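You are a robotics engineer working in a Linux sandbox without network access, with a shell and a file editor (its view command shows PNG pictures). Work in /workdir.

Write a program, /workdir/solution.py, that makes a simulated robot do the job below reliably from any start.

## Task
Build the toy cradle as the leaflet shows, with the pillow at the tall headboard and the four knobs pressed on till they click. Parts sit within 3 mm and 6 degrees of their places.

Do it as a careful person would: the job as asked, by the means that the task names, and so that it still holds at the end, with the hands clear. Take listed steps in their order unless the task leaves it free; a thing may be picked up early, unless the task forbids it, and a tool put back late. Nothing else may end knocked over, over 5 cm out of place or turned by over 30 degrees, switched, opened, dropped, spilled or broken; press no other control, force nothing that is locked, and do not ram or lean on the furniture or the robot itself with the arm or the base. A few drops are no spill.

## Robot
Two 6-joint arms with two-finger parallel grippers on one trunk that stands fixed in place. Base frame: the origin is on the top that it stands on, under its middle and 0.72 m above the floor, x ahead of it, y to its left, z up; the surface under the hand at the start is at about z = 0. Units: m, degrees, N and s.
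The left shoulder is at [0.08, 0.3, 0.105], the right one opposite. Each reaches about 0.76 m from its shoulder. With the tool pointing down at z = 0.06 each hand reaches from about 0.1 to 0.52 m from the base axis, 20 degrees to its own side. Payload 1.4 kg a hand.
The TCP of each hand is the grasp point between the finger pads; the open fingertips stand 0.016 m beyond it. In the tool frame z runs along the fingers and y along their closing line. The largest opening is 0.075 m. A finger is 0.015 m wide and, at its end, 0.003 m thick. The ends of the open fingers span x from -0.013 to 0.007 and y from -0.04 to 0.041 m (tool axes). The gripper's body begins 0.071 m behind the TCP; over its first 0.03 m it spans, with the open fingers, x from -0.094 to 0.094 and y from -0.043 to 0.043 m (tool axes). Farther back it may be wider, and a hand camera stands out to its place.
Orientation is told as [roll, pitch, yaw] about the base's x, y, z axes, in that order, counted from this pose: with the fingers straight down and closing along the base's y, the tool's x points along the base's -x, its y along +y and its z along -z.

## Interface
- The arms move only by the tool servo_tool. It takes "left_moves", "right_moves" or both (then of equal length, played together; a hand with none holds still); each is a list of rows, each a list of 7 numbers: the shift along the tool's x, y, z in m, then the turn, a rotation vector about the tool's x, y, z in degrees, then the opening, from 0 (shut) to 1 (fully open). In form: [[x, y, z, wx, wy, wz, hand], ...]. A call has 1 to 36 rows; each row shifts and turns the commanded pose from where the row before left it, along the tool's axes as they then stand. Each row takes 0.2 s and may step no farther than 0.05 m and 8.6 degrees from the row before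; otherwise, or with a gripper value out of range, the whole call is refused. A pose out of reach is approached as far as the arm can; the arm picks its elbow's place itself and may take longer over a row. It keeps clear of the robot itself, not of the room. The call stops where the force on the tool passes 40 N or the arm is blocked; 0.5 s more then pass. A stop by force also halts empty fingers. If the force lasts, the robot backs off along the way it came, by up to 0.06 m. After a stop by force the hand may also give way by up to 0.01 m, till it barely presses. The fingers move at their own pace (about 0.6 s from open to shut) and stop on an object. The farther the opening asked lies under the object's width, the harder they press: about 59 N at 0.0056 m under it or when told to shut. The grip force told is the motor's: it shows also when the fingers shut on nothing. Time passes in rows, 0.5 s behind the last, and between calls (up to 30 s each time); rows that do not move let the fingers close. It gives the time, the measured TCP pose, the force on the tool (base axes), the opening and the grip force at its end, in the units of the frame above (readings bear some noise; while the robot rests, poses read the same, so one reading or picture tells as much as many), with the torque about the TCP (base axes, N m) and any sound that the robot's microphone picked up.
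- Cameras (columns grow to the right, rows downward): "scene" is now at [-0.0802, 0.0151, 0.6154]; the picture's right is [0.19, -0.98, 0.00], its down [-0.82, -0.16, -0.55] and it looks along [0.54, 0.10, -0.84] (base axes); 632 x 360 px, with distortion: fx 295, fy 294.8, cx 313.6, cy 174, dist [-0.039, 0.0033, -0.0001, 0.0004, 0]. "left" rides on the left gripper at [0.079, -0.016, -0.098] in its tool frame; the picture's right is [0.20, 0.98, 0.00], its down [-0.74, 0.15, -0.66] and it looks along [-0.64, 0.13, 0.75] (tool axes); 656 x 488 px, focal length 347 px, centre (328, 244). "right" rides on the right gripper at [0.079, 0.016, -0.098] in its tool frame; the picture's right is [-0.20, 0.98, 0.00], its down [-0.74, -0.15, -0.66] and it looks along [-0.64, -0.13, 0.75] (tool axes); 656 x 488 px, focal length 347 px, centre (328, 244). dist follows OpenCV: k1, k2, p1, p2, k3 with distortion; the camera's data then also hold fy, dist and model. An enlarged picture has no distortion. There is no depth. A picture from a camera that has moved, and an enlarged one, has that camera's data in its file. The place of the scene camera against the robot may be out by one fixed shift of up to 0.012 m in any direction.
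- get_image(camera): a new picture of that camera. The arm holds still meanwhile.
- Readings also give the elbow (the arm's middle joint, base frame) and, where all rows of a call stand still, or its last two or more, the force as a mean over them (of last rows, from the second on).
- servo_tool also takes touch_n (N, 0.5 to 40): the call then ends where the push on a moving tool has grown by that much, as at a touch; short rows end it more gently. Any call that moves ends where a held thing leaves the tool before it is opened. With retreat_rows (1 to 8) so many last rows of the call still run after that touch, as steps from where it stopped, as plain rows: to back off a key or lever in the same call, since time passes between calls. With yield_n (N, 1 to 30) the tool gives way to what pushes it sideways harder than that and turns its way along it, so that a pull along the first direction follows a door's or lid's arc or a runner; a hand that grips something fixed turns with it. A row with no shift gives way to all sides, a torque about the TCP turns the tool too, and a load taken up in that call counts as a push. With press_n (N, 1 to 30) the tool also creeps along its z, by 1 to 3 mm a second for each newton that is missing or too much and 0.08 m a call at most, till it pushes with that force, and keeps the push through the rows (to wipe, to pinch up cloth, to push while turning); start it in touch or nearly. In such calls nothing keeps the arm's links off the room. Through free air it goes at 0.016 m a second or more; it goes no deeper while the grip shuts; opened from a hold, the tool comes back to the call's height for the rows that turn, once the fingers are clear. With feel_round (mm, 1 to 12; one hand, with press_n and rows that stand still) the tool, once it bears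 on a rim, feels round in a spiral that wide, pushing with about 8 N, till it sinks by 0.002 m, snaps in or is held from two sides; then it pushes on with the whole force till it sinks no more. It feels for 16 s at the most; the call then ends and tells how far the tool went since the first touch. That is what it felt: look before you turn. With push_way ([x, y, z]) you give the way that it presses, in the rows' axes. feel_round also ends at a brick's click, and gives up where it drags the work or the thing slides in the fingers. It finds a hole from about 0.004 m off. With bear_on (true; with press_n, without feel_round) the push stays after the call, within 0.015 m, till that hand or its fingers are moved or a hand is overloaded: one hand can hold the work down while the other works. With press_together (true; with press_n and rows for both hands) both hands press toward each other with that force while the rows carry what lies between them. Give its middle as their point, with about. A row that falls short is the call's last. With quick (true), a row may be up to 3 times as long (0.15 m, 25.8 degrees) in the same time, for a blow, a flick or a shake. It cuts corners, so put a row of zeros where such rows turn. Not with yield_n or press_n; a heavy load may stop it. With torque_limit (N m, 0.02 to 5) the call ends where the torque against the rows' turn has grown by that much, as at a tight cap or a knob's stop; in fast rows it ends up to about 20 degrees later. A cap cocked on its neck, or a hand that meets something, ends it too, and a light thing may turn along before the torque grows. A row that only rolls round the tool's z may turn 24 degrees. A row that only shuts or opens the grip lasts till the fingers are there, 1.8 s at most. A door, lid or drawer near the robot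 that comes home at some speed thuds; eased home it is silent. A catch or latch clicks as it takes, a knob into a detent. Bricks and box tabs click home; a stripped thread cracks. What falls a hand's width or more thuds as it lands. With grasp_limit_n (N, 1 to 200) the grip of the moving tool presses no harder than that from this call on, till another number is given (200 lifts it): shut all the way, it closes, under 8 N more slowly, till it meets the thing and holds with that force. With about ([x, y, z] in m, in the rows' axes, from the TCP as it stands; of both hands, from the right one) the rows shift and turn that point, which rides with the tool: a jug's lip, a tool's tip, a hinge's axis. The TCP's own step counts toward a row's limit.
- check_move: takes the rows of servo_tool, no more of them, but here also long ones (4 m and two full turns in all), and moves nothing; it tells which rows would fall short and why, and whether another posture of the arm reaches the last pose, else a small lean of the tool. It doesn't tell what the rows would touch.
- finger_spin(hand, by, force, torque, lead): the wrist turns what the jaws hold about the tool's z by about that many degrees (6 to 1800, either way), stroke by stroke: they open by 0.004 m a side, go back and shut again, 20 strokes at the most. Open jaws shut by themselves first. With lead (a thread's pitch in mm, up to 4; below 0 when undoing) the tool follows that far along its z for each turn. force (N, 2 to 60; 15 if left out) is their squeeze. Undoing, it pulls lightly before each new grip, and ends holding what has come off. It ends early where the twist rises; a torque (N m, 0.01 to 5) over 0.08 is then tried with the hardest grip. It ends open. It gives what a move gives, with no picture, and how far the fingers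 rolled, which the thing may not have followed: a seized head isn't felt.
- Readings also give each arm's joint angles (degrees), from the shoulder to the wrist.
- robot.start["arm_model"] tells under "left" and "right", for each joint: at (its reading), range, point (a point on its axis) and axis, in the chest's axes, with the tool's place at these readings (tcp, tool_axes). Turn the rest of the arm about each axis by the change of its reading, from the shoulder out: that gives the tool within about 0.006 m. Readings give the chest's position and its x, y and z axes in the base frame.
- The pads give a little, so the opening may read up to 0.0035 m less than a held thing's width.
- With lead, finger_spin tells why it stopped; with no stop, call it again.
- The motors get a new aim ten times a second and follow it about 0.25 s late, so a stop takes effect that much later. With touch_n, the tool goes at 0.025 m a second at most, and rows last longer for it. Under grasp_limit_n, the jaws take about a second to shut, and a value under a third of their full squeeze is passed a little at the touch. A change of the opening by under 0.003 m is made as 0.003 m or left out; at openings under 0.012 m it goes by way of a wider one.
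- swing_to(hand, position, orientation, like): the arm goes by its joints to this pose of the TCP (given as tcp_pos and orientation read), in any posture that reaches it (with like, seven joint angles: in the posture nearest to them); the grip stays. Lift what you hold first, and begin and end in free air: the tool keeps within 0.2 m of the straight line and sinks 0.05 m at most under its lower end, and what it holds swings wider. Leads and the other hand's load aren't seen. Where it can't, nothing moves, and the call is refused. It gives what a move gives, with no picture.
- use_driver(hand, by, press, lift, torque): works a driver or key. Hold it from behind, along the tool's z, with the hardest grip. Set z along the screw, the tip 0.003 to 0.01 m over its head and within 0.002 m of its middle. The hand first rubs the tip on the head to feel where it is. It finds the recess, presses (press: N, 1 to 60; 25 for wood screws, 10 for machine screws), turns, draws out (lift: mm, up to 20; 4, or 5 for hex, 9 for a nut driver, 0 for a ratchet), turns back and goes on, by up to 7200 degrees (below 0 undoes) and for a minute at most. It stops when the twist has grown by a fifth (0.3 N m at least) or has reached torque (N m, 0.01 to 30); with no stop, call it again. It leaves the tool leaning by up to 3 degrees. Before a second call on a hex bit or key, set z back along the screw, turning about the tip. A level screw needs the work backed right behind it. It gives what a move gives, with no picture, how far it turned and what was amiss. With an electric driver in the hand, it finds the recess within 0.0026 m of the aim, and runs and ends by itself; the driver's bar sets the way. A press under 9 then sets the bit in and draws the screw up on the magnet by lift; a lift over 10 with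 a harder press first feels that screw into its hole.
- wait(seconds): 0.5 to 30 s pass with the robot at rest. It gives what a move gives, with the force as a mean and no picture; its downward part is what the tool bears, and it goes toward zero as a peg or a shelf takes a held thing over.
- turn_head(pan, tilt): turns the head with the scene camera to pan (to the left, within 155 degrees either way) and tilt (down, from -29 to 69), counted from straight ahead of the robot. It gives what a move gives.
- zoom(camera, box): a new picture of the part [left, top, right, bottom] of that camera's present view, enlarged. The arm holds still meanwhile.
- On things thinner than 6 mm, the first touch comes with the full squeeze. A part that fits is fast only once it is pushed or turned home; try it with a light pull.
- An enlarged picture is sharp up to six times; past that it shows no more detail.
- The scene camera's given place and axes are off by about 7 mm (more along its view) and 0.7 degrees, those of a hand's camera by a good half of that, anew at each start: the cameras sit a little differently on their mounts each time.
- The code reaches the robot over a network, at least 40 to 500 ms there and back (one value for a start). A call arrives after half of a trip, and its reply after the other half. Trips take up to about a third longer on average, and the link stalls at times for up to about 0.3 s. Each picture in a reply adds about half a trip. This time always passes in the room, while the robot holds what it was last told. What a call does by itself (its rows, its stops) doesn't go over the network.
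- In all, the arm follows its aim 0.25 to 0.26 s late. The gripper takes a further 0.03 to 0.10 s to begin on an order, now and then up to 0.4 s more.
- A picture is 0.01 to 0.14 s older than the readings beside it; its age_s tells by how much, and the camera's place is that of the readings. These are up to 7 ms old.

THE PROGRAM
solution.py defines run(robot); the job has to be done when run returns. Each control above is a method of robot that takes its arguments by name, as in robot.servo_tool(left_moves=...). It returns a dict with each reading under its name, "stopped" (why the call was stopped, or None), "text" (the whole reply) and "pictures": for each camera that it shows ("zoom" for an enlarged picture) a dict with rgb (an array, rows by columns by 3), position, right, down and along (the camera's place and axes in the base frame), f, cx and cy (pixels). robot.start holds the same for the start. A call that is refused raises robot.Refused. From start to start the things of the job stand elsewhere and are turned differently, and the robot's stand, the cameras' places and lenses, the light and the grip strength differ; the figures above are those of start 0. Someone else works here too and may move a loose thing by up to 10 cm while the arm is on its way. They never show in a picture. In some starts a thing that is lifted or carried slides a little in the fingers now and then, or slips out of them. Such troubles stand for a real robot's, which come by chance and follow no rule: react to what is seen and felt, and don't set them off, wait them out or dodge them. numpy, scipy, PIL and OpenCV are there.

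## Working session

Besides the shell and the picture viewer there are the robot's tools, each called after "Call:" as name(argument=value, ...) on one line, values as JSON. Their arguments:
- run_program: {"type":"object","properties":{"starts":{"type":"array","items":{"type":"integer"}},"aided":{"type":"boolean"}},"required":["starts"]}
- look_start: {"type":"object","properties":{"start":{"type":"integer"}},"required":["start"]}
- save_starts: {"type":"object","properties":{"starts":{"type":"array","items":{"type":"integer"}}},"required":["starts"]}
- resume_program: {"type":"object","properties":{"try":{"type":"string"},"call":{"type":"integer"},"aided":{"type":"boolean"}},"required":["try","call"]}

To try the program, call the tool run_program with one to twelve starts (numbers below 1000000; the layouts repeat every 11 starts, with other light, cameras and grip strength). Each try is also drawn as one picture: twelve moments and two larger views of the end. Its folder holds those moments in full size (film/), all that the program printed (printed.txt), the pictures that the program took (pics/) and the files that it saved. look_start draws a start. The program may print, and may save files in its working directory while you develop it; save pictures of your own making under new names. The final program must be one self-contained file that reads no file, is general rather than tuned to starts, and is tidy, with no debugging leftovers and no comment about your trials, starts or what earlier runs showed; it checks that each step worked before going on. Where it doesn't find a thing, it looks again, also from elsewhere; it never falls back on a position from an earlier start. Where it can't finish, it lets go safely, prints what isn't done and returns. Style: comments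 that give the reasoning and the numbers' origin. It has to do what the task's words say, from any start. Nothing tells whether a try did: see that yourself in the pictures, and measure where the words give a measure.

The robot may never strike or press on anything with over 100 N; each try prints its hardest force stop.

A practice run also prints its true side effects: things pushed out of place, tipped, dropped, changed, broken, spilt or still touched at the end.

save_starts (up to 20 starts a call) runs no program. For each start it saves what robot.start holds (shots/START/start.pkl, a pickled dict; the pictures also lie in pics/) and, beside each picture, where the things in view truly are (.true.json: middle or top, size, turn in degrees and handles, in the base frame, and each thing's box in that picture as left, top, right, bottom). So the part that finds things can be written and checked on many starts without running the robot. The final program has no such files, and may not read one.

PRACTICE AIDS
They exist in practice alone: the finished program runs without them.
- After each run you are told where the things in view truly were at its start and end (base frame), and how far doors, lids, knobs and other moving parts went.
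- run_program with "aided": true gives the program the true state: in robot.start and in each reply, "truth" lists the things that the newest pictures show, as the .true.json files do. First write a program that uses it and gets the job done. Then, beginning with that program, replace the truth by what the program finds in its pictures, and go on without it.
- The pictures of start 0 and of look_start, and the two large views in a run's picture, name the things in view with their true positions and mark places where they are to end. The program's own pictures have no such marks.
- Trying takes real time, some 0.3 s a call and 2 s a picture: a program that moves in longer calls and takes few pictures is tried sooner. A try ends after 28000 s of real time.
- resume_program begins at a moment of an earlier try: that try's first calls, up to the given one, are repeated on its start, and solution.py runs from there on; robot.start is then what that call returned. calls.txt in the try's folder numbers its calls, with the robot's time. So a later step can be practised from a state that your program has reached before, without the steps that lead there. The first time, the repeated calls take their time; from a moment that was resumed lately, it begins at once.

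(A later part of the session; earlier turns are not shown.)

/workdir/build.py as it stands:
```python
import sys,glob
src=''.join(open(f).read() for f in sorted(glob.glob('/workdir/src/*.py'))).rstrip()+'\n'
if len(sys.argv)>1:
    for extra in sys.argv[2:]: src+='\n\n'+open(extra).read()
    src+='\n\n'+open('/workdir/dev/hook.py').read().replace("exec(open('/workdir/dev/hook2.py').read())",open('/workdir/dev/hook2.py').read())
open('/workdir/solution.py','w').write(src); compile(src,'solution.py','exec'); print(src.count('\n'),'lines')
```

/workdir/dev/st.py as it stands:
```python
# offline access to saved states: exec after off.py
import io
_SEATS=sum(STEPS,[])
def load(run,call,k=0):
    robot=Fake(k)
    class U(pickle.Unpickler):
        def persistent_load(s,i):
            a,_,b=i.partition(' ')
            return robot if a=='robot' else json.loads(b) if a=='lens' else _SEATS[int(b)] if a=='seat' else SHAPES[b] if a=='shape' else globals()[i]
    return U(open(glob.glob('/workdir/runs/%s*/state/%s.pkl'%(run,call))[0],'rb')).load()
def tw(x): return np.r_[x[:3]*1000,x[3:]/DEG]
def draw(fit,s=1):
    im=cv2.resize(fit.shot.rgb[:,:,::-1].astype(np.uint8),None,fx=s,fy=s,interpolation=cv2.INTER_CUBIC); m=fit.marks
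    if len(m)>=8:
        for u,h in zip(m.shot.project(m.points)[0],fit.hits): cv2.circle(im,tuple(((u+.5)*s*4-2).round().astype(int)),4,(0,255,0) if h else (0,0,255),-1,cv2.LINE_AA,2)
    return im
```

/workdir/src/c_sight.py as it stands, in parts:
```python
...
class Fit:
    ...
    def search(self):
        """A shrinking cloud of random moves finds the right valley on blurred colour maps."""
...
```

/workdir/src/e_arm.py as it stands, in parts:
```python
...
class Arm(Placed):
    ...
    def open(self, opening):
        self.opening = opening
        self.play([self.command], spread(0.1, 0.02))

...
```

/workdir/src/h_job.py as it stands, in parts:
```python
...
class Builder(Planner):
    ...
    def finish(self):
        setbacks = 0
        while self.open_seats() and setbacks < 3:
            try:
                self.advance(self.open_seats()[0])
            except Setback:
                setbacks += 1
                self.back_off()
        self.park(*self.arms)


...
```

View /workdir/runs/022_start0/film.png

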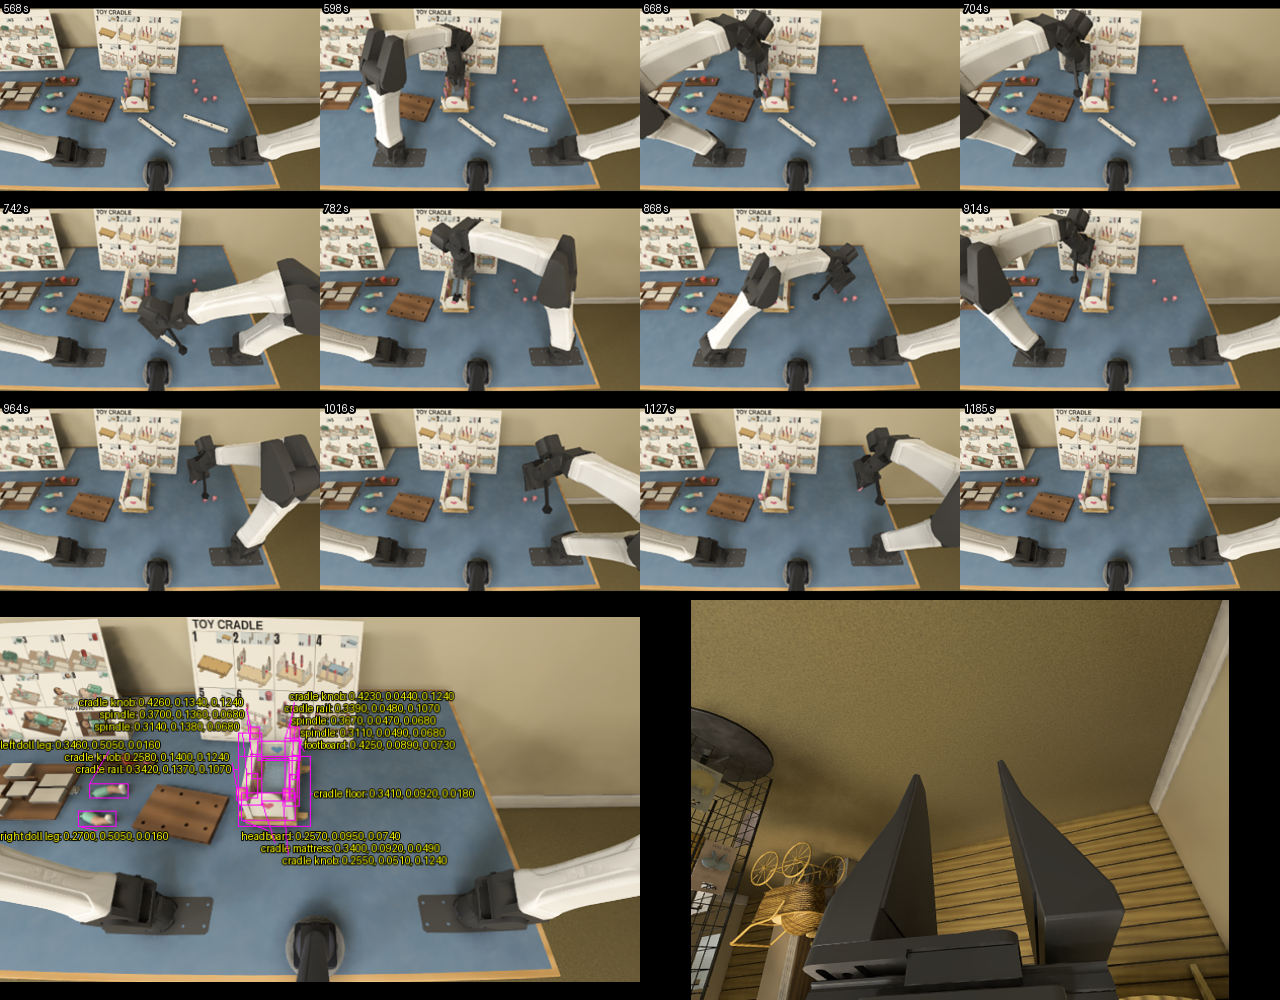

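```bash
cd /workdir && rm dev/resume.txt && python3 build.py dev && cp -r src tmp/src_v2
```

```text
1784 lines
```

```bash
cd /workdir && cat > sm <<'E'
#!/usr/bin/env python3
# sm RUN [start]: one line per try plus the anomalies
import sys,glob,re
for d in sorted(glob.glob('/workdir/runs/%s_start%s'%(sys.argv[1],sys.argv[2] if len(sys.argv)>2 else '*')),key=lambda d:int(d.split('start')[1])):
    try: L=open(d+'/log.txt').read().split('\n')
    except: print(d,'no log'); continue
    sits=''.join(l.split()[2][0] for l in L if ' SITS ' in l); mis=[float(L[i-1].split()[2]) for i,l in enumerate(L) if ' SITS ' in l and 'misfit' in L[i-1]]
    print('==',d.split('/')[-1],sits,'worst misfit %.2f'%max(mis+[0]),'snaps',sum('snap' in l for l in L),[l.strip() for l in L if 'END' in l]); last=''; n=0
    for l in L:
        if re.search(r'PICK|FIT|SETDOWN',l): last=' '.join(l.split()[1:5])[:32]
        if re.search(r'!!|>>|CRASH|HOOKERR|seek \w+ (False|None)|SETDOWN|NOTE',l) and 'snap' not in l:
            n+=1
            if n<14: print('  ',re.sub(' +',' ',l)[:170],'<',last)
E
chmod +x sm; sed -i 's/setbacks < 3:/setbacks < 5:/' src/h_job.py; python3 build.py dev
```

```text
1784 lines
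```

Call:
run_program(starts=[1,2,5,9], aided=true)

```text
start 1: the program ran to its end; ended at 1357 s after 617 calls; force stops 0; side effects: none; picture: runs/023_start1/film.png
truly, at the start (base frame, m): cradle floor middle [0.273, -0.191, 0.018], turned 0.0 degrees; headboard middle [0.206, 0.078, 0.054], turned -122.0 degrees; footboard middle [0.179, 0.036, 0.053], turned -122.0 degrees; spindle middle [0.127, 0.01, 0.048], turned -122.0 degrees; spindle middle [0.177, -0.023, 0.048], turned -122.0 degrees; spindle middle [0.102, -0.029, 0.048], turned -122.0 degrees; spindle middle [0.152, -0.061, 0.048], turned -122.0 degrees; cradle mattress middle [0.59, -0.474, 0.013], turned -7.0 degrees; cradle rail middle [0.415, -0.138, 0.005], turned 97.0 degrees; cradle rail middle [0.262, -0.396, 0.005], turned 9.0 degrees; cradle knob middle [0.337, -0.343, 0.012], turned -24.0 degrees; cradle knob middle [0.391, -0.42, 0.012], turned 62.0 degrees; cradle knob middle [0.306, -0.533, 0.012], turned 37.0 degrees; steel weight middle [0.388, 0.28, 0.025], turned -90.0 degrees; steel weight middle [0.388, 0.32, 0.025], turned -90.0 degrees; voice drum middle [0.388, 0.235, 0.025], turned -90.0 degrees
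truly, at the end (base frame, m): cradle floor middle [0.269, -0.19, 0.018], turned 3.0 degrees; headboard middle [0.185, -0.194, 0.074], turned -177.0 degrees; footboard middle [0.353, -0.185, 0.073], turned -177.0 degrees; spindle middle [0.3, -0.233, 0.068], turned -177.0 degrees; spindle middle [0.239, -0.146, 0.068], turned -101.0 degrees; spindle middle [0.295, -0.143, 0.068], turned -177.0 degrees; spindle middle [0.244, -0.236, 0.068], turned 169.0 degrees; cradle mattress middle [0.27, -0.188, 0.049], turned 4.0 degrees; cradle rail middle [0.267, -0.145, 0.107], turned 3.0 degrees; cradle rail middle [0.271, -0.234, 0.107], turned 3.0 degrees; cradle knob middle [0.337, -0.343, 0.012], turned -24.0 degrees; cradle knob middle [0.391, -0.42, 0.012], turned 62.0 degrees; cradle knob middle [0.306, -0.533, 0.012], turned 37.0 degrees; cradle knob middle [0.262, -0.483, 0.012], turned -95.0 degrees; doll head middle [0.228, 0.675, 0.03], turned -90.0 degrees; doll back middle [0.228, 0.775, 0.012], turned -90.0 degrees

start 2: the program ran to its end; ended at 1627 s after 685 calls; force stops 0; side effects: none; picture: runs/023_start2/film.png
truly, at the start (base frame, m): cradle floor middle [0.254, 0.09, 0.018], turned 168.0 degrees; headboard middle [0.35, 0.382, 0.054], turned -117.0 degrees; footboard middle [0.327, 0.337, 0.053], turned -117.0 degrees; spindle middle [0.278, 0.306, 0.048], turned -117.0 degrees; spindle middle [0.332, 0.279, 0.048], turned -117.0 degrees; spindle middle [0.257, 0.265, 0.048], turned -117.0 degrees; spindle middle [0.311, 0.238, 0.048], turned -117.0 degrees; cradle mattress middle [0.555, -0.224, 0.013], turned -161.0 degrees; cradle rail middle [0.168, -0.132, 0.005], turned -132.0 degrees; cradle rail middle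 [0.273, -0.125, 0.005], turned -90.0 degrees; cradle knob middle [0.377, -0.121, 0.012], turned 40.0 degrees; cradle knob middle [0.385, -0.165, 0.012], turned -118.0 degrees; cradle knob middle [0.325, -0.151, 0.012], turned -126.0 degrees; cradle knob middle [0.352, -0.238, 0.012], turned 15.0 degrees; peg holder middle [0.318, 0.318, 0.008], turned -117.0 degrees; soother middle [0.388, 0.49, 0.015], turned -90.0 degrees
truly, at the end (base frame, m): cradle floor middle [0.254, 0.09, 0.018], turned 168.0 degrees; headboard middle [0.336, 0.073, 0.074], turned 168.0 degrees; footboard middle [0.172, 0.108, 0.073], turned 168.0 degrees; spindle middle [0.217, 0.052, 0.068], turned -177.0 degrees; spindle middle [0.291, 0.129, 0.068], turned -147.0 degrees; spindle middle [0.236, 0.14, 0.068], turned -151.0 degrees; spindle middle [0.272, 0.04, 0.068], turned -162.0 degrees; cradle mattress middle [0.254, 0.089, 0.049], turned 168.0 degrees; cradle rail middle [0.244, 0.047, 0.107], turned -12.0 degrees; cradle rail middle [0.263, 0.134, 0.107], turned -12.0 degrees; cradle knob middle [0.327, 0.029, 0.124], turned 59.0 degrees; cradle knob middle [0.162, 0.064, 0.124], turned -69.0 degrees; cradle knob middle [0.345, 0.117, 0.124], turned -105.0 degrees; cradle knob middle [0.181, 0.152, 0.124], turned 77.0 degrees; right doll leg middle [0.22, 0.555, 0.016], turned -90.0 degrees; left doll leg middle [0.296, 0.555, 0.016], turned -90.0 degrees

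start 5: the program ran to its end; ended at 791 s after 370 calls; force stops 0; side effects: none; picture: runs/023_start5/film.png
truly, at the start (base frame, m): cradle floor middle [0.397, -0.28, 0.018], turned 0.0 degrees; headboard middle [0.299, 0.153, 0.054], turned -126.0 degrees; footboard middle [0.27, 0.112, 0.053], turned -126.0 degrees; spindle middle [0.216, 0.089, 0.048], turned -126.0 degrees; spindle middle [0.265, 0.054, 0.048], turned -126.0 degrees; spindle middle [0.19, 0.052, 0.048], turned -126.0 degrees; spindle middle [0.238, 0.017, 0.048], turned -126.0 degrees; cradle mattress middle [0.472, -0.543, 0.013], turned -21.0 degrees; cradle rail middle [0.316, -0.064, 0.005], turned 168.0 degrees; cradle rail middle [0.218, -0.304, 0.005], turned -70.0 degrees; cradle knob middle [0.359, -0.409, 0.012], turned 109.0 degrees; cradle knob middle [0.26, -0.464, 0.012], turned -87.0 degrees; cradle knob middle [0.341, -0.498, 0.012], turned 76.0 degrees; voice drum middle [0.438, 0.285, 0.025], turned -90.0 degrees; steel weight middle [0.438, 0.33, 0.025], turned -90.0 degrees; left doll leg middle [0.346, 0.305, 0.016], turned -90.0 degrees
truly, at the end (base frame, m): cradle floor middle [0.393, -0.28, 0.018], turned 1.0 degrees; headboard middle [0.309, -0.282, 0.074], turned -179.0 degrees; footboard middle [0.477, -0.279, 0.073], turned -179.0 degrees; spindle middle [0.364, -0.236, 0.068], turned 172.0 degrees; spindle middle [0.421, -0.325, 0.068], turned -164.0 degrees; spindle middle [0.42, -0.235, 0.068], turned 151.0 degrees; spindle middle [0.365, -0.326, 0.068], turned -167.0 degrees; cradle mattress middle [0.394, -0.281, 0.049], turned 1.0 degrees; cradle rail middle [0.316, -0.064, 0.005], turned 168.0 degrees; cradle rail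 middle [0.218, -0.304, 0.005], turned -70.0 degrees; cradle knob middle [0.359, -0.409, 0.012], turned 109.0 degrees; cradle knob middle [0.26, -0.464, 0.012], turned -87.0 degrees; cradle knob middle [0.341, -0.498, 0.012], turned 76.0 degrees; cradle knob middle [0.138, -0.428, 0.012], turned 56.0 degrees; doll head middle [0.278, 0.725, 0.03], turned -90.0 degrees; doll back middle [0.278, 0.825, 0.012], turned -90.0 degrees

start 9: the program ran to its end; ended at 788 s after 310 calls; force stops 0; side effects: none; picture: runs/023_start9/film.png
truly, at the start (base frame, m): cradle floor middle [0.334, 0.077, 0.018], turned 171.0 degrees; headboard middle [0.305, 0.368, 0.054], turned -86.0 degrees; footboard middle [0.308, 0.318, 0.053], turned -86.0 degrees; spindle middle [0.281, 0.266, 0.048], turned -86.0 degrees; spindle middle [0.341, 0.27, 0.048], turned -86.0 degrees; spindle middle [0.285, 0.22, 0.048], turned -86.0 degrees; spindle middle [0.344, 0.224, 0.048], turned -86.0 degrees; cradle mattress middle [0.602, -0.307, 0.013], turned -98.0 degrees; cradle rail middle [0.203, -0.214, 0.005], turned 72.0 degrees; cradle rail middle [0.368, -0.158, 0.005], turned -90.0 degrees; cradle knob middle [0.422, -0.211, 0.012], turned -32.0 degrees; cradle knob middle [0.513, -0.22, 0.012], turned 172.0 degrees; cradle knob middle [0.331, -0.364, 0.012], turned 137.0 degrees; cradle knob middle [0.399, -0.312, 0.012], turned 42.0 degrees; peg holder middle [0.309, 0.297, 0.008], turned -86.0 degrees; soother middle [0.438, 0.44, 0.015], turned -90.0 degrees
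truly, at the end (base frame, m): cradle floor middle [0.333, 0.077, 0.018], turned 171.0 degrees; headboard middle [0.251, 0.09, 0.074], turned 171.0 degrees; footboard middle [0.416, 0.065, 0.073], turned 171.0 degrees; spindle middle [0.368, 0.117, 0.068], turned -114.0 degrees; spindle middle [0.355, 0.028, 0.068], turned -144.0 degrees; spindle middle [0.312, 0.126, 0.068], turned -99.0 degrees; spindle middle [0.299, 0.037, 0.068], turned -129.0 degrees; cradle mattress middle [0.602, -0.307, 0.013], turned -98.0 degrees; cradle rail middle [0.203, -0.214, 0.005], turned 72.0 degrees; cradle rail middle [0.368, -0.158, 0.005], turned -90.0 degrees; cradle knob middle [0.422, -0.211, 0.012], turned -32.0 degrees; cradle knob middle [0.513, -0.22, 0.012], turned 172.0 degrees; cradle knob middle [0.331, -0.364, 0.012], turned 137.0 degrees; cradle knob middle [0.399, -0.312, 0.012], turned 42.0 degrees; right doll leg middle [0.27, 0.505, 0.016], turned -90.0 degrees; left doll leg middle [0.346, 0.505, 0.016], turned -90.0 degrees
```

```bash
cd /workdir; ./sm 023
```

```text
== 023_start1 hfssssmrr worst misfit 0.73 snaps 0 ['617 END clock 1356.7 cpu 59']
    120 !! fit_in Setback the headboard didn't find its seat  < FIT headboard [84. 0.
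    456 !! check_seat Setback the mattress doesn't sit right  < FIT mattress [ 0.
    475 !! check_seat Setback the mattress doesn't sit right  < FIT mattress [ 0.
    493 !! check_seat Setback the mattress doesn't sit right  < FIT mattress [ 0.
    614 !! pick Setback the knob isn't where it was  < PICK knob right cost
== 023_start2 hfssssmrrkkkk worst misfit 0.69 snaps 4 ['685 END clock 1626.9 cpu 63']
    312 !! check_seat Setback the mattress doesn't sit right  < FIT mattress [ 0.
    333 !! check_seat Setback the mattress doesn't sit right  < FIT mattress [ 0.
    352 !! check_seat Setback the mattress doesn't sit right  < FIT mattress [ 0.
    522 !! pick Setback the knob isn't where it was  < PICK knob right cost
== 023_start5 hfssss worst misfit 0.28 snaps 0 ['370 END clock 791.1 cpu 53']
    23 seek knob False (256.0 285.0 0.0 yaw 0.0 lean 0.0) < 
    356 !! check_seat Setback the mattress doesn't sit right  < FIT mattress [ 0.
    359 !! advance Setback there is no way to bring the mattress  < FIT mattress [ 0.
    362 !! advance Setback there is no way to bring the mattress  < FIT mattress [ 0.
    365 !! advance Setback there is no way to bring the mattress  < FIT mattress [ 0.
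    368 !! advance Setback there is no way to bring the mattress  < FIT mattress [ 0.
== 023_start9 hfssss worst misfit 0.27 snaps 0 ['310 END clock 787.7 cpu 78']
    270 !! pick Setback the mattress isn't where it was  < PICK mattress right cost
    278 !! pick Setback the mattress isn't where it was  < PICK mattress right cost
    286 !! pick Setback the mattress isn't where it was  < PICK mattress right cost
    294 !! pick Setback the mattress isn't where it was  < PICK mattress right cost
    306 !! pick Setback the mattress isn't where it was  < PICK mattress right cost
```

```bash
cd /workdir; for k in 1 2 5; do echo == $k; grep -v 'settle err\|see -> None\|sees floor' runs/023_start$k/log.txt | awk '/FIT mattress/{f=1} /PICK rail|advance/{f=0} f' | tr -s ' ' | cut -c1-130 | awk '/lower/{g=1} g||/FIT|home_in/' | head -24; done
```

```text
== 1
 432 FIT mattress [ 0. 0. 36.]
 449 home_in left 6.1 miss [-0.19 -0.32 -0.13 -0.1 ] n 3 hold [ 2.17 -0.08 -3.32 0.85 19.12 0.14]
 450 lower 6.1 went 6.0 F [ 0.6 -0.2 0. ]
 454 #350 right sees mattress n=48 sup 0.94 fill 1.00 sur 0.8 [-1.55 -2.05 0. -0.01 -0. 0.38]
 454 #352 scene sees mattress n=72 sup 0.68 fill 0.88 sur 3.0 [-1.5 0.78 -0.06 -0.02 -0.14 0.55]
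 454 #353 scene sees mattress n=75 sup 0.83 fill 0.91 sur 1.4 +5 [-4.28 2.96 -5.65 0.53 -0.76 0.46]
 456 #355 scene sees mattress n=78 sup 0.90 fill 0.92 sur 1.3 [-0.46 0.37 -1.17 -0.75 -0.11 -0.13]
 456 misfit 3.12 mattress [-6.29 1.25 -6.83 -0.21 -0.86 0.64]
 456 !! check_seat Setback the mattress doesn't sit right 
 466 home_in left 7.2 miss [-0.53 0.53] n 2
 468 lower 9.2 went 9.3 F [-0.7 -0.6 0.7]
 468 press [-1.98 0.32 -8. ] pinch [ 275.29 -193.32 59.37] F [-0.7 -0.6 0.7]
 473 #360 right sees mattress n=160 sup 0.91 fill 0.88 sur 1.5 [ 3.65 -2.86 3.47 -0.22 -0.37 0.25]
 473 #362 scene sees mattress n=92 sup 0.79 fill 0.92 sur 3.4 [ 0.75 0.32 1.82 -0.11 -0.24 -0.19]
 473 #363 scene sees mattress n=79 sup 0.90 fill 0.92 sur 0.6 +5 [-1.52 1.84 -1.8 -0.46 0.28 -0.22]
 475 #365 scene sees mattress n=91 sup 0.77 fill 0.91 sur 1.2 [ 0.08 0.09 0.11 -0.04 -0. -0.08]
 475 #366 scene sees mattress n=87 sup 0.82 fill 0.91 sur 0.9 +5 [-2.49 1.82 -3.9 -0.25 0.52 -0.01]
 475 misfit 0.95 mattress [-1.99 -1.31 -1.57 -0.57 -1.49 0.65]
 475 !! check_seat Setback the mattress doesn't sit right 
 483 home_in left 6.9 miss [-0.3 -0.2] n 1
 486 lower 8.9 went 8.8 F [-1. -0.6 1.1]
 486 press [-1.63 -1.16 -8. ] pinch [ 270.89 -190.41 59.43] F [-1. -0.6 1.1]
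 491 #370 right sees mattress n=155 sup 0.92 fill 0.88 sur 0.4 [ 0.22 -0.13 -0.2 0.01 0.03 0.11]
 491 #372 scene sees mattress n=92 sup 0.75 fill 0.92 sur 2.1 [ 0.22 0.29 0.19 -0.03 0.02 -0.13]
== 2
 290 FIT mattress [ 0. 0. 36.]
 304 home_in left 8.1 miss [ 0.36 -0.67 0.36 -0.63] n 2 hold [ 0.05 0.05 -0.03 -0.08 0.07 0.12]
 306 lower 8.1 went 8.4 F [-0.2 -2.7 -0.6]
 310 #215 right sees mattress n=133 sup 0.98 fill 0.96 sur 0.7 [-1.35 -1.02 -0.09 -0.01 -0.01 0.09]
 310 #217 scene sees mattress n=54 sup 0.52 fill 0.79 sur 0.5 [ 0.1 0.08 -0. -0.01 0. 0.03]
 310 #218 scene sees mattress n=54 sup 0.81 fill 0.84 sur 0.7 +5 [ 0.33 2.99 0.76 3.27 -0.2 -0.39]
 312 #220 scene sees mattress n=67 sup 0.90 fill 0.98 sur 6.8 [ 12.16 2.29 -20.79 -2.63 -3.84 -0.95]
 312 #221 scene sees mattress n=103 sup 0.44 fill 0.73 sur 1.5 +5 [-4.07 -0.79 8.48 0.71 7.51 0.88]
 312 misfit 7.67 mattress [ 10.8 5.57 -19.53 0.61 -4.13 -1.38]
 312 !! check_seat Setback the mattress doesn't sit right 
 316 see -> False floor
 322 home_in left 6.2 miss [-0.78 0.07] n 2
 326 lower 8.2 went 2.2 F [-2.1 2.5 7.3]
 326 press [-1.91 -0.58 -8. ] pinch [259.75 93.52 65.25] F [-2.1 2.5 7.3]
 331 see -> False floor
 331 #226 left sees mattress n=135 sup 0.89 fill 0.77 sur 5.6 [-6.9 -6.11 13.16 -0.83 3.67 1.38]
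 331 #228 scene sees mattress n=60 sup 0.92 fill 0.77 sur 1.8 [ 1.94 1.46 0.5 -0.03 0.05 -0.08]
 333 #230 scene sees mattress n=76 sup 0.92 fill 0.76 sur 0.4 [ 0.21 0.1 -0.22 -0.01 0.02 -0.01]
 333 misfit 3.78 mattress [ 5.26 1.75 -9.88 -0.2 -0.54 -0.07]
 333 !! check_seat Setback the mattress doesn't sit right 
 341 home_in left 7.3 miss [0.47 0.11] n 1
 345 lower 9.3 went 2.8 F [-2.2 2.7 6.5]
 345 press [-1.98 -0.28 -8. ] pinch [262.55 91.91 65.73] F [-2.2 2.7 6.5]
 350 #234 left sees mattress n=136 sup 0.94 fill 0.82 sur 2.8 [-2.64 -2.47 3.48 -0.13 0.71 0.15]
== 5
 332 FIT mattress [ 0. 0. 36.]
 349 home_in left 8.6 miss [-0.19 -0.35 -0.27 -0.56] n 3 hold [-0.96 0.14 -1.41 0.41 21.24 0.01]
 350 lower 8.6 went 8.5 F [-0.8 0.2 0.4]
 354 #258 right sees mattress n=79 sup 0.95 fill 0.98 sur 0.5 [ 0.21 0.75 -0.06 -0.01 -0.03 0.79]
 354 #260 scene sees mattress n=67 sup 0.54 fill 0.83 sur 1.4 [-0.06 -0.06 -0.03 -0.02 -0.12 0.06]
 354 #261 scene sees mattress n=66 sup 0.67 fill 0.87 sur 1.8 +5 [ -1.86 2.5 -2.78 -13.14 0.24 0.48]
 356 #263 scene sees mattress n=64 sup 0.66 fill 0.92 sur 0.8 [-1.81 1.45 -1.74 0.22 0.07 0.01]
 356 #264 scene sees mattress n=63 sup 0.67 fill 0.96 sur 2.3 +5 [-10.29 8.17 -9.35 5.68 0.36 1.44]
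 356 misfit 2.42 mattress [ -3.47 4.2 -4.82 -12.93 0.21 1.15]
 356 !! check_seat Setback the mattress doesn't sit right 
 359 stopover inf
```

```bash
cd /workdir && ls && wc -l src/*.py
```

```text
build.py
dev
lg
mont.py
pics
runs
shots
sm
solution.py
src
start0
tmp
  146 src/a_base.py
  195 src/b_shapes.py
  256 src/c_sight.py
  137 src/d_belief.py
  149 src/e_arm.py
  174 src/f_world.py
  201 src/g_plan.py
  415 src/h_job.py
 1673 total
```

```bash
cd /workdir && cat src/h_job.py
```

```text
# ---------------------------------------------------------------- the job

class Seat:
    def __init__(self, kind, x, y, z):
        self.kind, self.pose = kind, shift(x * MM, y * MM, z * MM)


# The leaflet's steps 2 to 6: each part's place on the cradle's floor, in mm.
STEPS = [[Seat("headboard", 84, 0, 36)], [Seat("footboard", -84, 0, 36)],
         [Seat("spindle", x, y, 36) for x in (-28, 28) for y in (-45, 45)],
         [Seat("mattress", 0, 0, 36)],
         [Seat("rail", 0, y, 102) for y in (-45, 45)],
         [Seat("knob", x, y, 112) for x in (-84, 84) for y in (-45, 45)]]
# Doubts about a part just gripped (tool axes), just let go in its seat, just let fall, and sitting askew.
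GRIPPED = spread([0.7, 0.15, 0.7], [0.3, 1, 0.5])
LET_GO = spread([0.6, 0.6, 2.5], [1.5, 1.5, 0.5])
LET_FALL = spread([4, 3, 0.1], [0.1, 0.1, 3])
ASKEW = spread([5, 5, 6], [8, 8, 5])
HOVER = 7 * MM


def key_points(kind):
    """The points of a part that have to meet their places."""
    return np.array({"headboard": [[0, -45, -11], [0, 45, -11]], "footboard": [[0, -45, -11], [0, 45, -11]],
                     "spindle": [[0, 0, -11]], "mattress": [[-40, 0, 0], [40, 0, 0]],
                     "rail": [[-84, 0, 0], [84, 0, 0]], "knob": [[0, 0, 0]]}[kind]) * MM


def lose(thing):
    """Gives up what was known of a thing's place, so that it is sought anew."""
    thing.found, thing.seat, thing.solids = False, None, SHAPES[thing.kind]
    thing.put(None, thing.pose(), JUST_SPOTTED)
    return Setback("the " + thing.kind + " isn't where it was")


class Builder(Planner):
    def __init__(self, robot):
        super().__init__(robot)
        self.floor = self.add("floor")
        self.add("leaflet")
        self.add("leaflet")
        holder = self.add("holder")
        for kind, x, y in IN_HOLDER:
            self.add(kind, holder, shift(x * MM, y * MM, 16 * MM), IN_ITS_HOLE)
        for kind in ON_TABLE:
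            self.add(kind)

    # ---- getting about and looking

    def travel(self, arm, goal):
        arm.glide(self.route(arm, goal))

    def park(self, *arms):
        """Out to the side, where an arm neither hides the table nor is in the other's way."""
        for arm in arms:
            goal = stance(arm, 100, 0.38, 0.2, 20)
            if np.abs(goal - arm.joints).max() > 10:
                self.travel(arm, goal)

    def other(self, arm):
        return self.arms[arm is self.arms[0]]

    def look(self, cameras, things):
        """Updates (thing, wider doubts) pairs from some cameras; tells for each whether any camera saw it."""
        shots = [camera.whole() if camera.parent else self.close_up(camera, *[thing for thing, _ in things])
                 for camera in cameras]
        seen = [[self.see(shot, camera, thing, doubts) for thing, doubts in things] for shot, camera in zip(shots, cameras)]
        return [any(views) for views in zip(*seen)]

    def find(self, things):
        """Looks for these things from the head, then from each hand at several bearings."""
        for arm, bearing in [(None, 0)] + [(arm, bearing) for bearing in (65, 15, -40) for arm in self.arms[::-1]]:
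            self.park(*[other for other in self.arms if other is not arm])
            if arm:
                self.travel(arm, stance(arm, bearing, 0.19, 0.16, 0))
            camera = arm.camera if arm else self.scene
            overview = camera.whole()
            things = [thing for thing in things if not self.seek(camera, overview, thing) and thing.kind != "leaflet"]
            if not things:
                break

    def survey(self):
        self.turn_head(0, 55)
        for arm in self.arms:
            # The fingers in its own picture tell how the camera sits on the hand.
            self.see(arm.camera.whole(), arm.camera, arm)
            arm.glide(column(arm, arm.pose(), 0.05)[1:] + [stance(arm, 0, 0.28, 0.24, 25)])
        self.find([thing for thing in self.sought if not thing.found])

    # ---- fine positioning

    def home_in(self, arm, goal, points, height, tolerance, look):
        """Settles and looks till the shoulder alone would bring some points of the tool down to their goal.

        `goal` gives the tool's pose from what is known at the time. Returns the height left to sink.
        """
        for _ in range(5):
            arm.settle(arm.raised(arm.aim(goal()), height))
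            look()
            wanted, left = apply(goal(), points), 0.0
            for _ in range(3):
                miss = apply(arm.pose_at(arm.raised(arm.joints, -left)), points) - wanted
                left += miss[:, 2].mean()
            if np.linalg.norm(miss[:, :2], axis=1).max() < tolerance:
                break
        return left

    def descend(self, arm, pose, height):
        """Centres on the column over a pose, then goes down it to some height above the pose."""
        above = shift(z=height) @ pose
        rise = arm.pose()[2, 3] - above[2, 3]
        if rise > 0:
            path = column(arm, pose, rise + height)
            arm.settle(path[-1])
            arm.glide([joints for joints in path[-2::-1] if arm.pose_at(joints)[2, 3] > above[2, 3] + 3 * MM]
                      + [arm.raised(arm.aim(pose), height) if height < 2 * HOVER else arm.aim(above)])

    def ascend(self, arm):
        """Goes straight up to where the hand came down from."""
        rise = arm.ceiling - arm.pose()[2, 3]
        if rise > 3 * MM:
            arm.glide(column(arm, arm.pose(), rise)[1:])
        arm.ceiling = 0.0

    def approach(self, arm, pose, rise):
        self.park(self.other(arm))
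        self.travel(arm, column(arm, pose, rise)[-1])
        arm.ceiling = pose[2, 3] + rise

    # ---- taking a part

    def pick(self, move):
        arm, grip, thing = move.arm, move.grip, move.source.thing
        planned = thing.pose()
        hold = inv(planned) @ move.source.best(arm, grip)[1] @ grip.hold
        base = thing.parent or thing

        def goal():
            return thing.pose() @ hold

        def look():
            if not self.look([arm.camera], [(base, (NUDGED, SHOVED))])[0]:
                raise lose(base)
            moved = twist(inv(planned) @ thing.pose())
            if norm(moved[:3]) > 0.012 or norm(moved[3:]) > 8 * DEG and len(SPINS[thing.kind]) < 3:
                raise Setback("the " + thing.kind + " has moved")

        arm.opening = grip.opening
        self.approach(arm, planned @ hold, move.source.rise)
        look()
        tips = np.array([[0, side * grip.opening / 4, FINGERTIP] for side in (-1, 1)])
        clear = thing.body().corners()[:, 2].max() + 8 * MM - apply(goal(), tips)[:, 2].min()
        self.descend(arm, goal(), clear)
        arm.settle(arm.joints)
        look()
        self.descend(arm, goal(), HOVER)
        arm.lower(self.home_in(arm, goal, tips, HOVER, 0.9 * MM, look))
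        base.loosen(NUDGED * (base is not thing))
        self.grasp(arm, thing, grip, hold)
        self.ascend(arm)
        self.check_hold(arm, thing)

    def grasp(self, arm, thing, grip, hold):
        """Shuts the fingers. They centre and square the part; along the pads it stays where it was."""
        off = twist(shift(*-PINCH) @ inv(arm.pose()) @ thing.pose() @ hold @ shift(*PINCH)) * [1, 0, 1, 0, 1, 0]
        arm.shut(grip.force)
        if not grip.holds(arm.width):
            arm.open(grip.opening)
            thing.loosen(NUDGED)
            raise Setback("the fingers didn't close on the " + thing.kind)
        thing.put(arm, shift(*PINCH) @ untwist(off) @ shift(*-PINCH) @ inv(hold), GRIPPED)
        thing.grip, thing.seat = grip, None
        if grip.force == GENTLE:
            # Foam narrows all along its length.
            scale = 1 - np.abs(hold[:3, 1]) * (1 - arm.width / grip.width)
            thing.solids = [Solid(solid.corners * scale / MM, solid.colour) for solid in thing.solids]

    def check_hold(self, arm, thing):
        if not thing.grip.holds(arm.width):
            raise lose(thing)
        if not self.look([arm.camera, self.scene], [(thing, (SLID, 2.5 * SLID))])[0]:
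            raise Setback("the " + thing.kind + " isn't seen in the hand")

    # ---- putting a part down

    def carry(self, arm, thing, pose):
        """Takes the held part over a pose; gives the turn or height at which it is best put there."""
        used, target = thing.grip, Station(self, thing, pose, True)
        cost, chosen = target.best(arm, Grip(inv(thing.local()), used.width, 0, used.opening, used.force))
        if cost == math.inf:
            raise Setback("the " + thing.kind + " can't be placed as it is held")
        self.approach(arm, chosen @ inv(thing.local()), target.rise - (chosen[2, 3] - pose[2, 3]))
        return inv(pose) @ chosen

    def release(self, arm, thing, parent, local, doubt):
        arm.open(thing.grip.parting)
        thing.solids = SHAPES[thing.kind]
        thing.put(parent, local, doubt)
        self.ascend(arm)

    def set_down(self, arm, thing, spot):
        """Stands the held part on the table."""
        pose = spot @ frame(self.carry(arm, thing, spot)[:3, :3])

        def goal():
            return pose @ inv(thing.local())

        self.descend(arm, goal(), 2 * HOVER)
        points = apply(thing.local(), key_points(thing.kind))
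        arm.lower(self.home_in(arm, goal, points, 1.5 * HOVER, 2 * MM, lambda: self.check_hold(arm, thing)) + MM)
        self.release(arm, thing, None, pose, NUDGED)
        if not self.look([arm.camera, self.scene], [(thing, (SHOVED,))])[0]:
            raise lose(thing)

    def fit_in(self, arm, thing, seat):
        """Brings the held part into its seat on the floor, lets go and sees whether it sits."""
        floor, kind = self.floor, thing.kind
        turn = self.carry(arm, thing, floor.pose() @ seat.pose)
        place, planned = seat.pose @ turn, floor.pose()

        def goal(height=ENTRY[kind]):
            return floor.pose() @ shift(z=height) @ place @ inv(thing.local())

        def height():
            return (inv(floor.pose() @ place) @ thing.pose())[2, 3]

        def look():
            if not thing.grip.holds(arm.width):
                raise lose(thing)
            floor_seen, part_seen = self.look([arm.camera, self.scene], [(floor, (NUDGED, SHOVED)), (thing, (SLID, 2.5 * SLID))])
            if not floor_seen:
                raise lose(floor)
            if norm((inv(planned) @ floor.pose())[:3, 3]) > 0.012:
                raise Setback("the cradle has moved")

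        look()
        points = apply(thing.local(), key_points(kind))
        if kind == "mattress":
            arm.settle(column(arm, goal(), height())[-1])
            look()
            self.descend(arm, goal(), HOVER)
            arm.lower(self.home_in(arm, goal, points, HOVER, 0.8 * MM, look))
            self.release(arm, thing, floor, seat.pose, LET_FALL)
        else:
            self.descend(arm, goal(), 1.5 * HOVER)
            for _ in range(4):
                clicks = arm.clicks
                arm.lower(self.home_in(arm, goal, points, HOVER, 0.5 * MM, look) + 5 * MM)
                if height() < ENTRY[kind] - 3 * MM:
                    break
                arm.glide([arm.raised(arm.joints, 1.5 * HOVER)])
                floor.loosen(NUDGED)
            else:
                raise Setback("the " + kind + " didn't find its seat")
            self.sink(arm, goal, height)
            if kind == "knob":
                self.press(arm, seat, clicks)
            arm.relax()
            self.release(arm, thing, floor, seat.pose @ frame(turn[:3, :3]), LET_GO)
        floor.loosen(NUDGED)
        self.check_seat(arm, thing, seat)

    def sink(self, arm, goal, height):
        """Goes straight down to the seat and a little beyond, rocking the joints so that none sticks."""
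        for left in np.linspace(height(), -1.5 * MM, 2 + int(height() / (3 * MM)))[1:]:
            arm.shake(arm.aim(goal(left)), [0.9, 0.9])

    def press(self, arm, seat, clicks):
        """Pushes a knob on, ever harder till it clicks.

        The knobs stand beyond the rockers' flat soles, so a plumb push would rock the cradle. This one
        slants toward the soles, and steers against whatever sideways drift is left.
        """
        rest, start = arm.joints + arm.sag, apply(arm.pose(), PINCH)
        way, steering = self.floor.pose()[:3, :3] @ -np.r_[0.14 * np.sign(seat.pose[:2, 3]), 1], np.zeros(3)
        for force in range(6, 46, 2):
            if arm.clicks > clicks:
                break
            arm.play([rest + arm.wind_up(force * way + steering)] * 2)
            steering += 0.2 / MM * (start - apply(arm.pose(), PINCH)) * [1, 1, 0]
        arm.play([rest] * 2)
        if arm.clicks == clicks:
            raise Setback("the knob didn't click")

    def stroke(self, thing, seat):
        """Slides the mattress home with the fingertips, as they can't grip it in the cradle.

        It follows about a third of their way, and there is room for 14 mm between the spindles.
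        """
        way = -3 * (inv(seat.pose) @ thing.local())[:3, 3] * [1, 1, 0]
        way *= min(1, 14 * MM / max(norm(way), MM))
        station = Station(self, thing, self.floor.pose() @ seat.pose, False)
        cost, arm, grip = station.ways(STROKES)[0]
        if cost == math.inf:
            raise Setback("the mattress can't be reached")

        def goal(part=-0.5):
            return self.floor.pose() @ seat.pose @ shift(*part * way) @ grip.hold

        def look():
            self.look([arm.camera], [(self.floor, (NUDGED,))])

        arm.opening = grip.opening
        self.approach(arm, goal(), station.rise)
        look()
        self.descend(arm, goal(), HOVER)
        arm.lower(self.home_in(arm, goal, np.array([[0, 0, FINGERTIP]]), HOVER, MM, look) + 2 * MM)
        push = arm.wind_up(self.floor.pose()[:3, :3] @ (2 * way / max(norm(way), MM) - [0, 0, 8]))
        arm.play([arm.aim(goal(part)) + arm.sag + push for part in np.linspace(-0.5, 0.5, 8)])
        arm.relax()
        self.ascend(arm)
        thing.loosen(LET_FALL)
        self.check_seat(arm, thing, seat)

    def misfit(self, thing, seat):
        """How far a part lies from its seat, as a share of the 3 mm and 6 degrees allowed."""
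        offs = [twist(inv(seat.pose @ frame(rz(spin))) @ thing.local()) for spin in SPINS[thing.kind]]
        turns = [1, 1, len(offs) < 3]
        return min(max(norm(off[:3]) / (3 * MM), norm(off[3:] * turns) / (6 * DEG)) for off in offs)

    def check_seat(self, arm, thing, seat):
        """A doubtful part gets a second look with the arm out of the way, as the low-contrast mattress always does."""
        pair = [(self.floor, (NUDGED, SHOVED)), (thing, (ASKEW,))]
        seen = self.look([arm.camera, self.scene], pair)[1]
        if not seen or thing.kind == "mattress" or self.misfit(thing, seat) > 0.6:
            self.park(arm)
            seen = self.look([self.scene], pair)[1] or seen
        if not seen:
            raise lose(thing)
        if self.misfit(thing, seat) > 0.75:
            raise Setback("the " + thing.kind + " doesn't sit right")
        thing.seat = seat
        if thing.kind != "mattress":
            spin = heading((inv(seat.pose) @ thing.local())[:3, 0])
            thing.put(self.floor, seat.pose @ frame(rz(180 * round(spin / 180))), IN_ITS_HOLE)

    # ---- the whole

    def open_seats(self):
        """The free seats in the leaflet's order; within a step the farthest first, so that none is reached over."""
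        taken = [thing.seat for thing in self.sought]
        return [seat for step in STEPS
                for seat in sorted(step, key=lambda seat: -norm((self.floor.pose() @ seat.pose)[:2, 3])) if seat not in taken]

    def moves(self, seat):
        return [Move(Station(self, thing, thing.pose(), False), Station(self, thing, self.floor.pose() @ seat.pose, True))
                for thing in self.of_kind(seat.kind) if not thing.seat]

    def choose_head_end(self):
        """The floor's ends are alike, so the headboard goes where boards and mattress are best got in."""
        costs = []
        for _ in range(2):
            self.floor.put(None, self.floor.pose() @ frame(rz(180)), NUDGED)
            costs.append(sum(min([limit] + [move.cost for move in self.moves(STEPS[step][0])])
                             for step, limit in ((0, 50), (1, 50), (3, 8))))
        if costs[0] < costs[1]:
            self.floor.put(None, self.floor.pose() @ frame(rz(180)), NUDGED)

    def advance(self, seat):
        """Brings one part to this seat, or to a spot from which it can better be got there."""
        needed = [thing for thing in self.sought if not thing.found and thing.kind in ("floor", "holder", seat.kind)]
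        if needed:
            self.find(needed)
        if not self.floor.found:
            raise Setback("the cradle's floor isn't to be seen")
        held = [thing for thing in self.things if thing.held()]
        if held:
            return self.fit_in(held[0].parent, held[0], seat)
        for thing in self.of_kind(seat.kind):
            if thing.kind == "mattress" and thing.parent is self.floor and lean(thing.local()) < 8:
                return self.stroke(thing, seat)
        moves = self.moves(seat)
        if not moves:
            raise Setback("no " + seat.kind + " is to be seen")
        move, first = min(moves, key=lambda move: move.cost), None
        if move.cost > 5 and seat.kind in ON_TABLE:
            self.park(*self.arms)
            cost, first = self.stopover(move.source, move.target, self.scene.whole())
            first = first if cost + 2 < move.cost else None
        move = first or move
        if move.cost == math.inf:
            raise Setback("there is no way to bring the " + seat.kind)
        self.pick(move)
        if first:
            self.set_down(move.arm, move.source.thing, move.target.pose)
        else:
            self.fit_in(move.arm, move.source.thing, seat)

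    def back_off(self):
        """After a setback: lifts the hands clear, and notes what they no longer hold."""
        for arm in self.arms:
            arm.relax()
            thing = self.in_hand(arm)
            if thing and not thing.grip.holds(arm.width):
                lose(thing)
            self.ascend(arm)

    def build(self):
        self.survey()
        self.choose_head_end()
        self.finish()

    def finish(self):
        setbacks = 0
        while self.open_seats() and setbacks < 5:
            try:
                self.advance(self.open_seats()[0])
            except Setback:
                setbacks += 1
                self.back_off()
        self.park(*self.arms)


def run(robot):
    Builder(robot).build()
```

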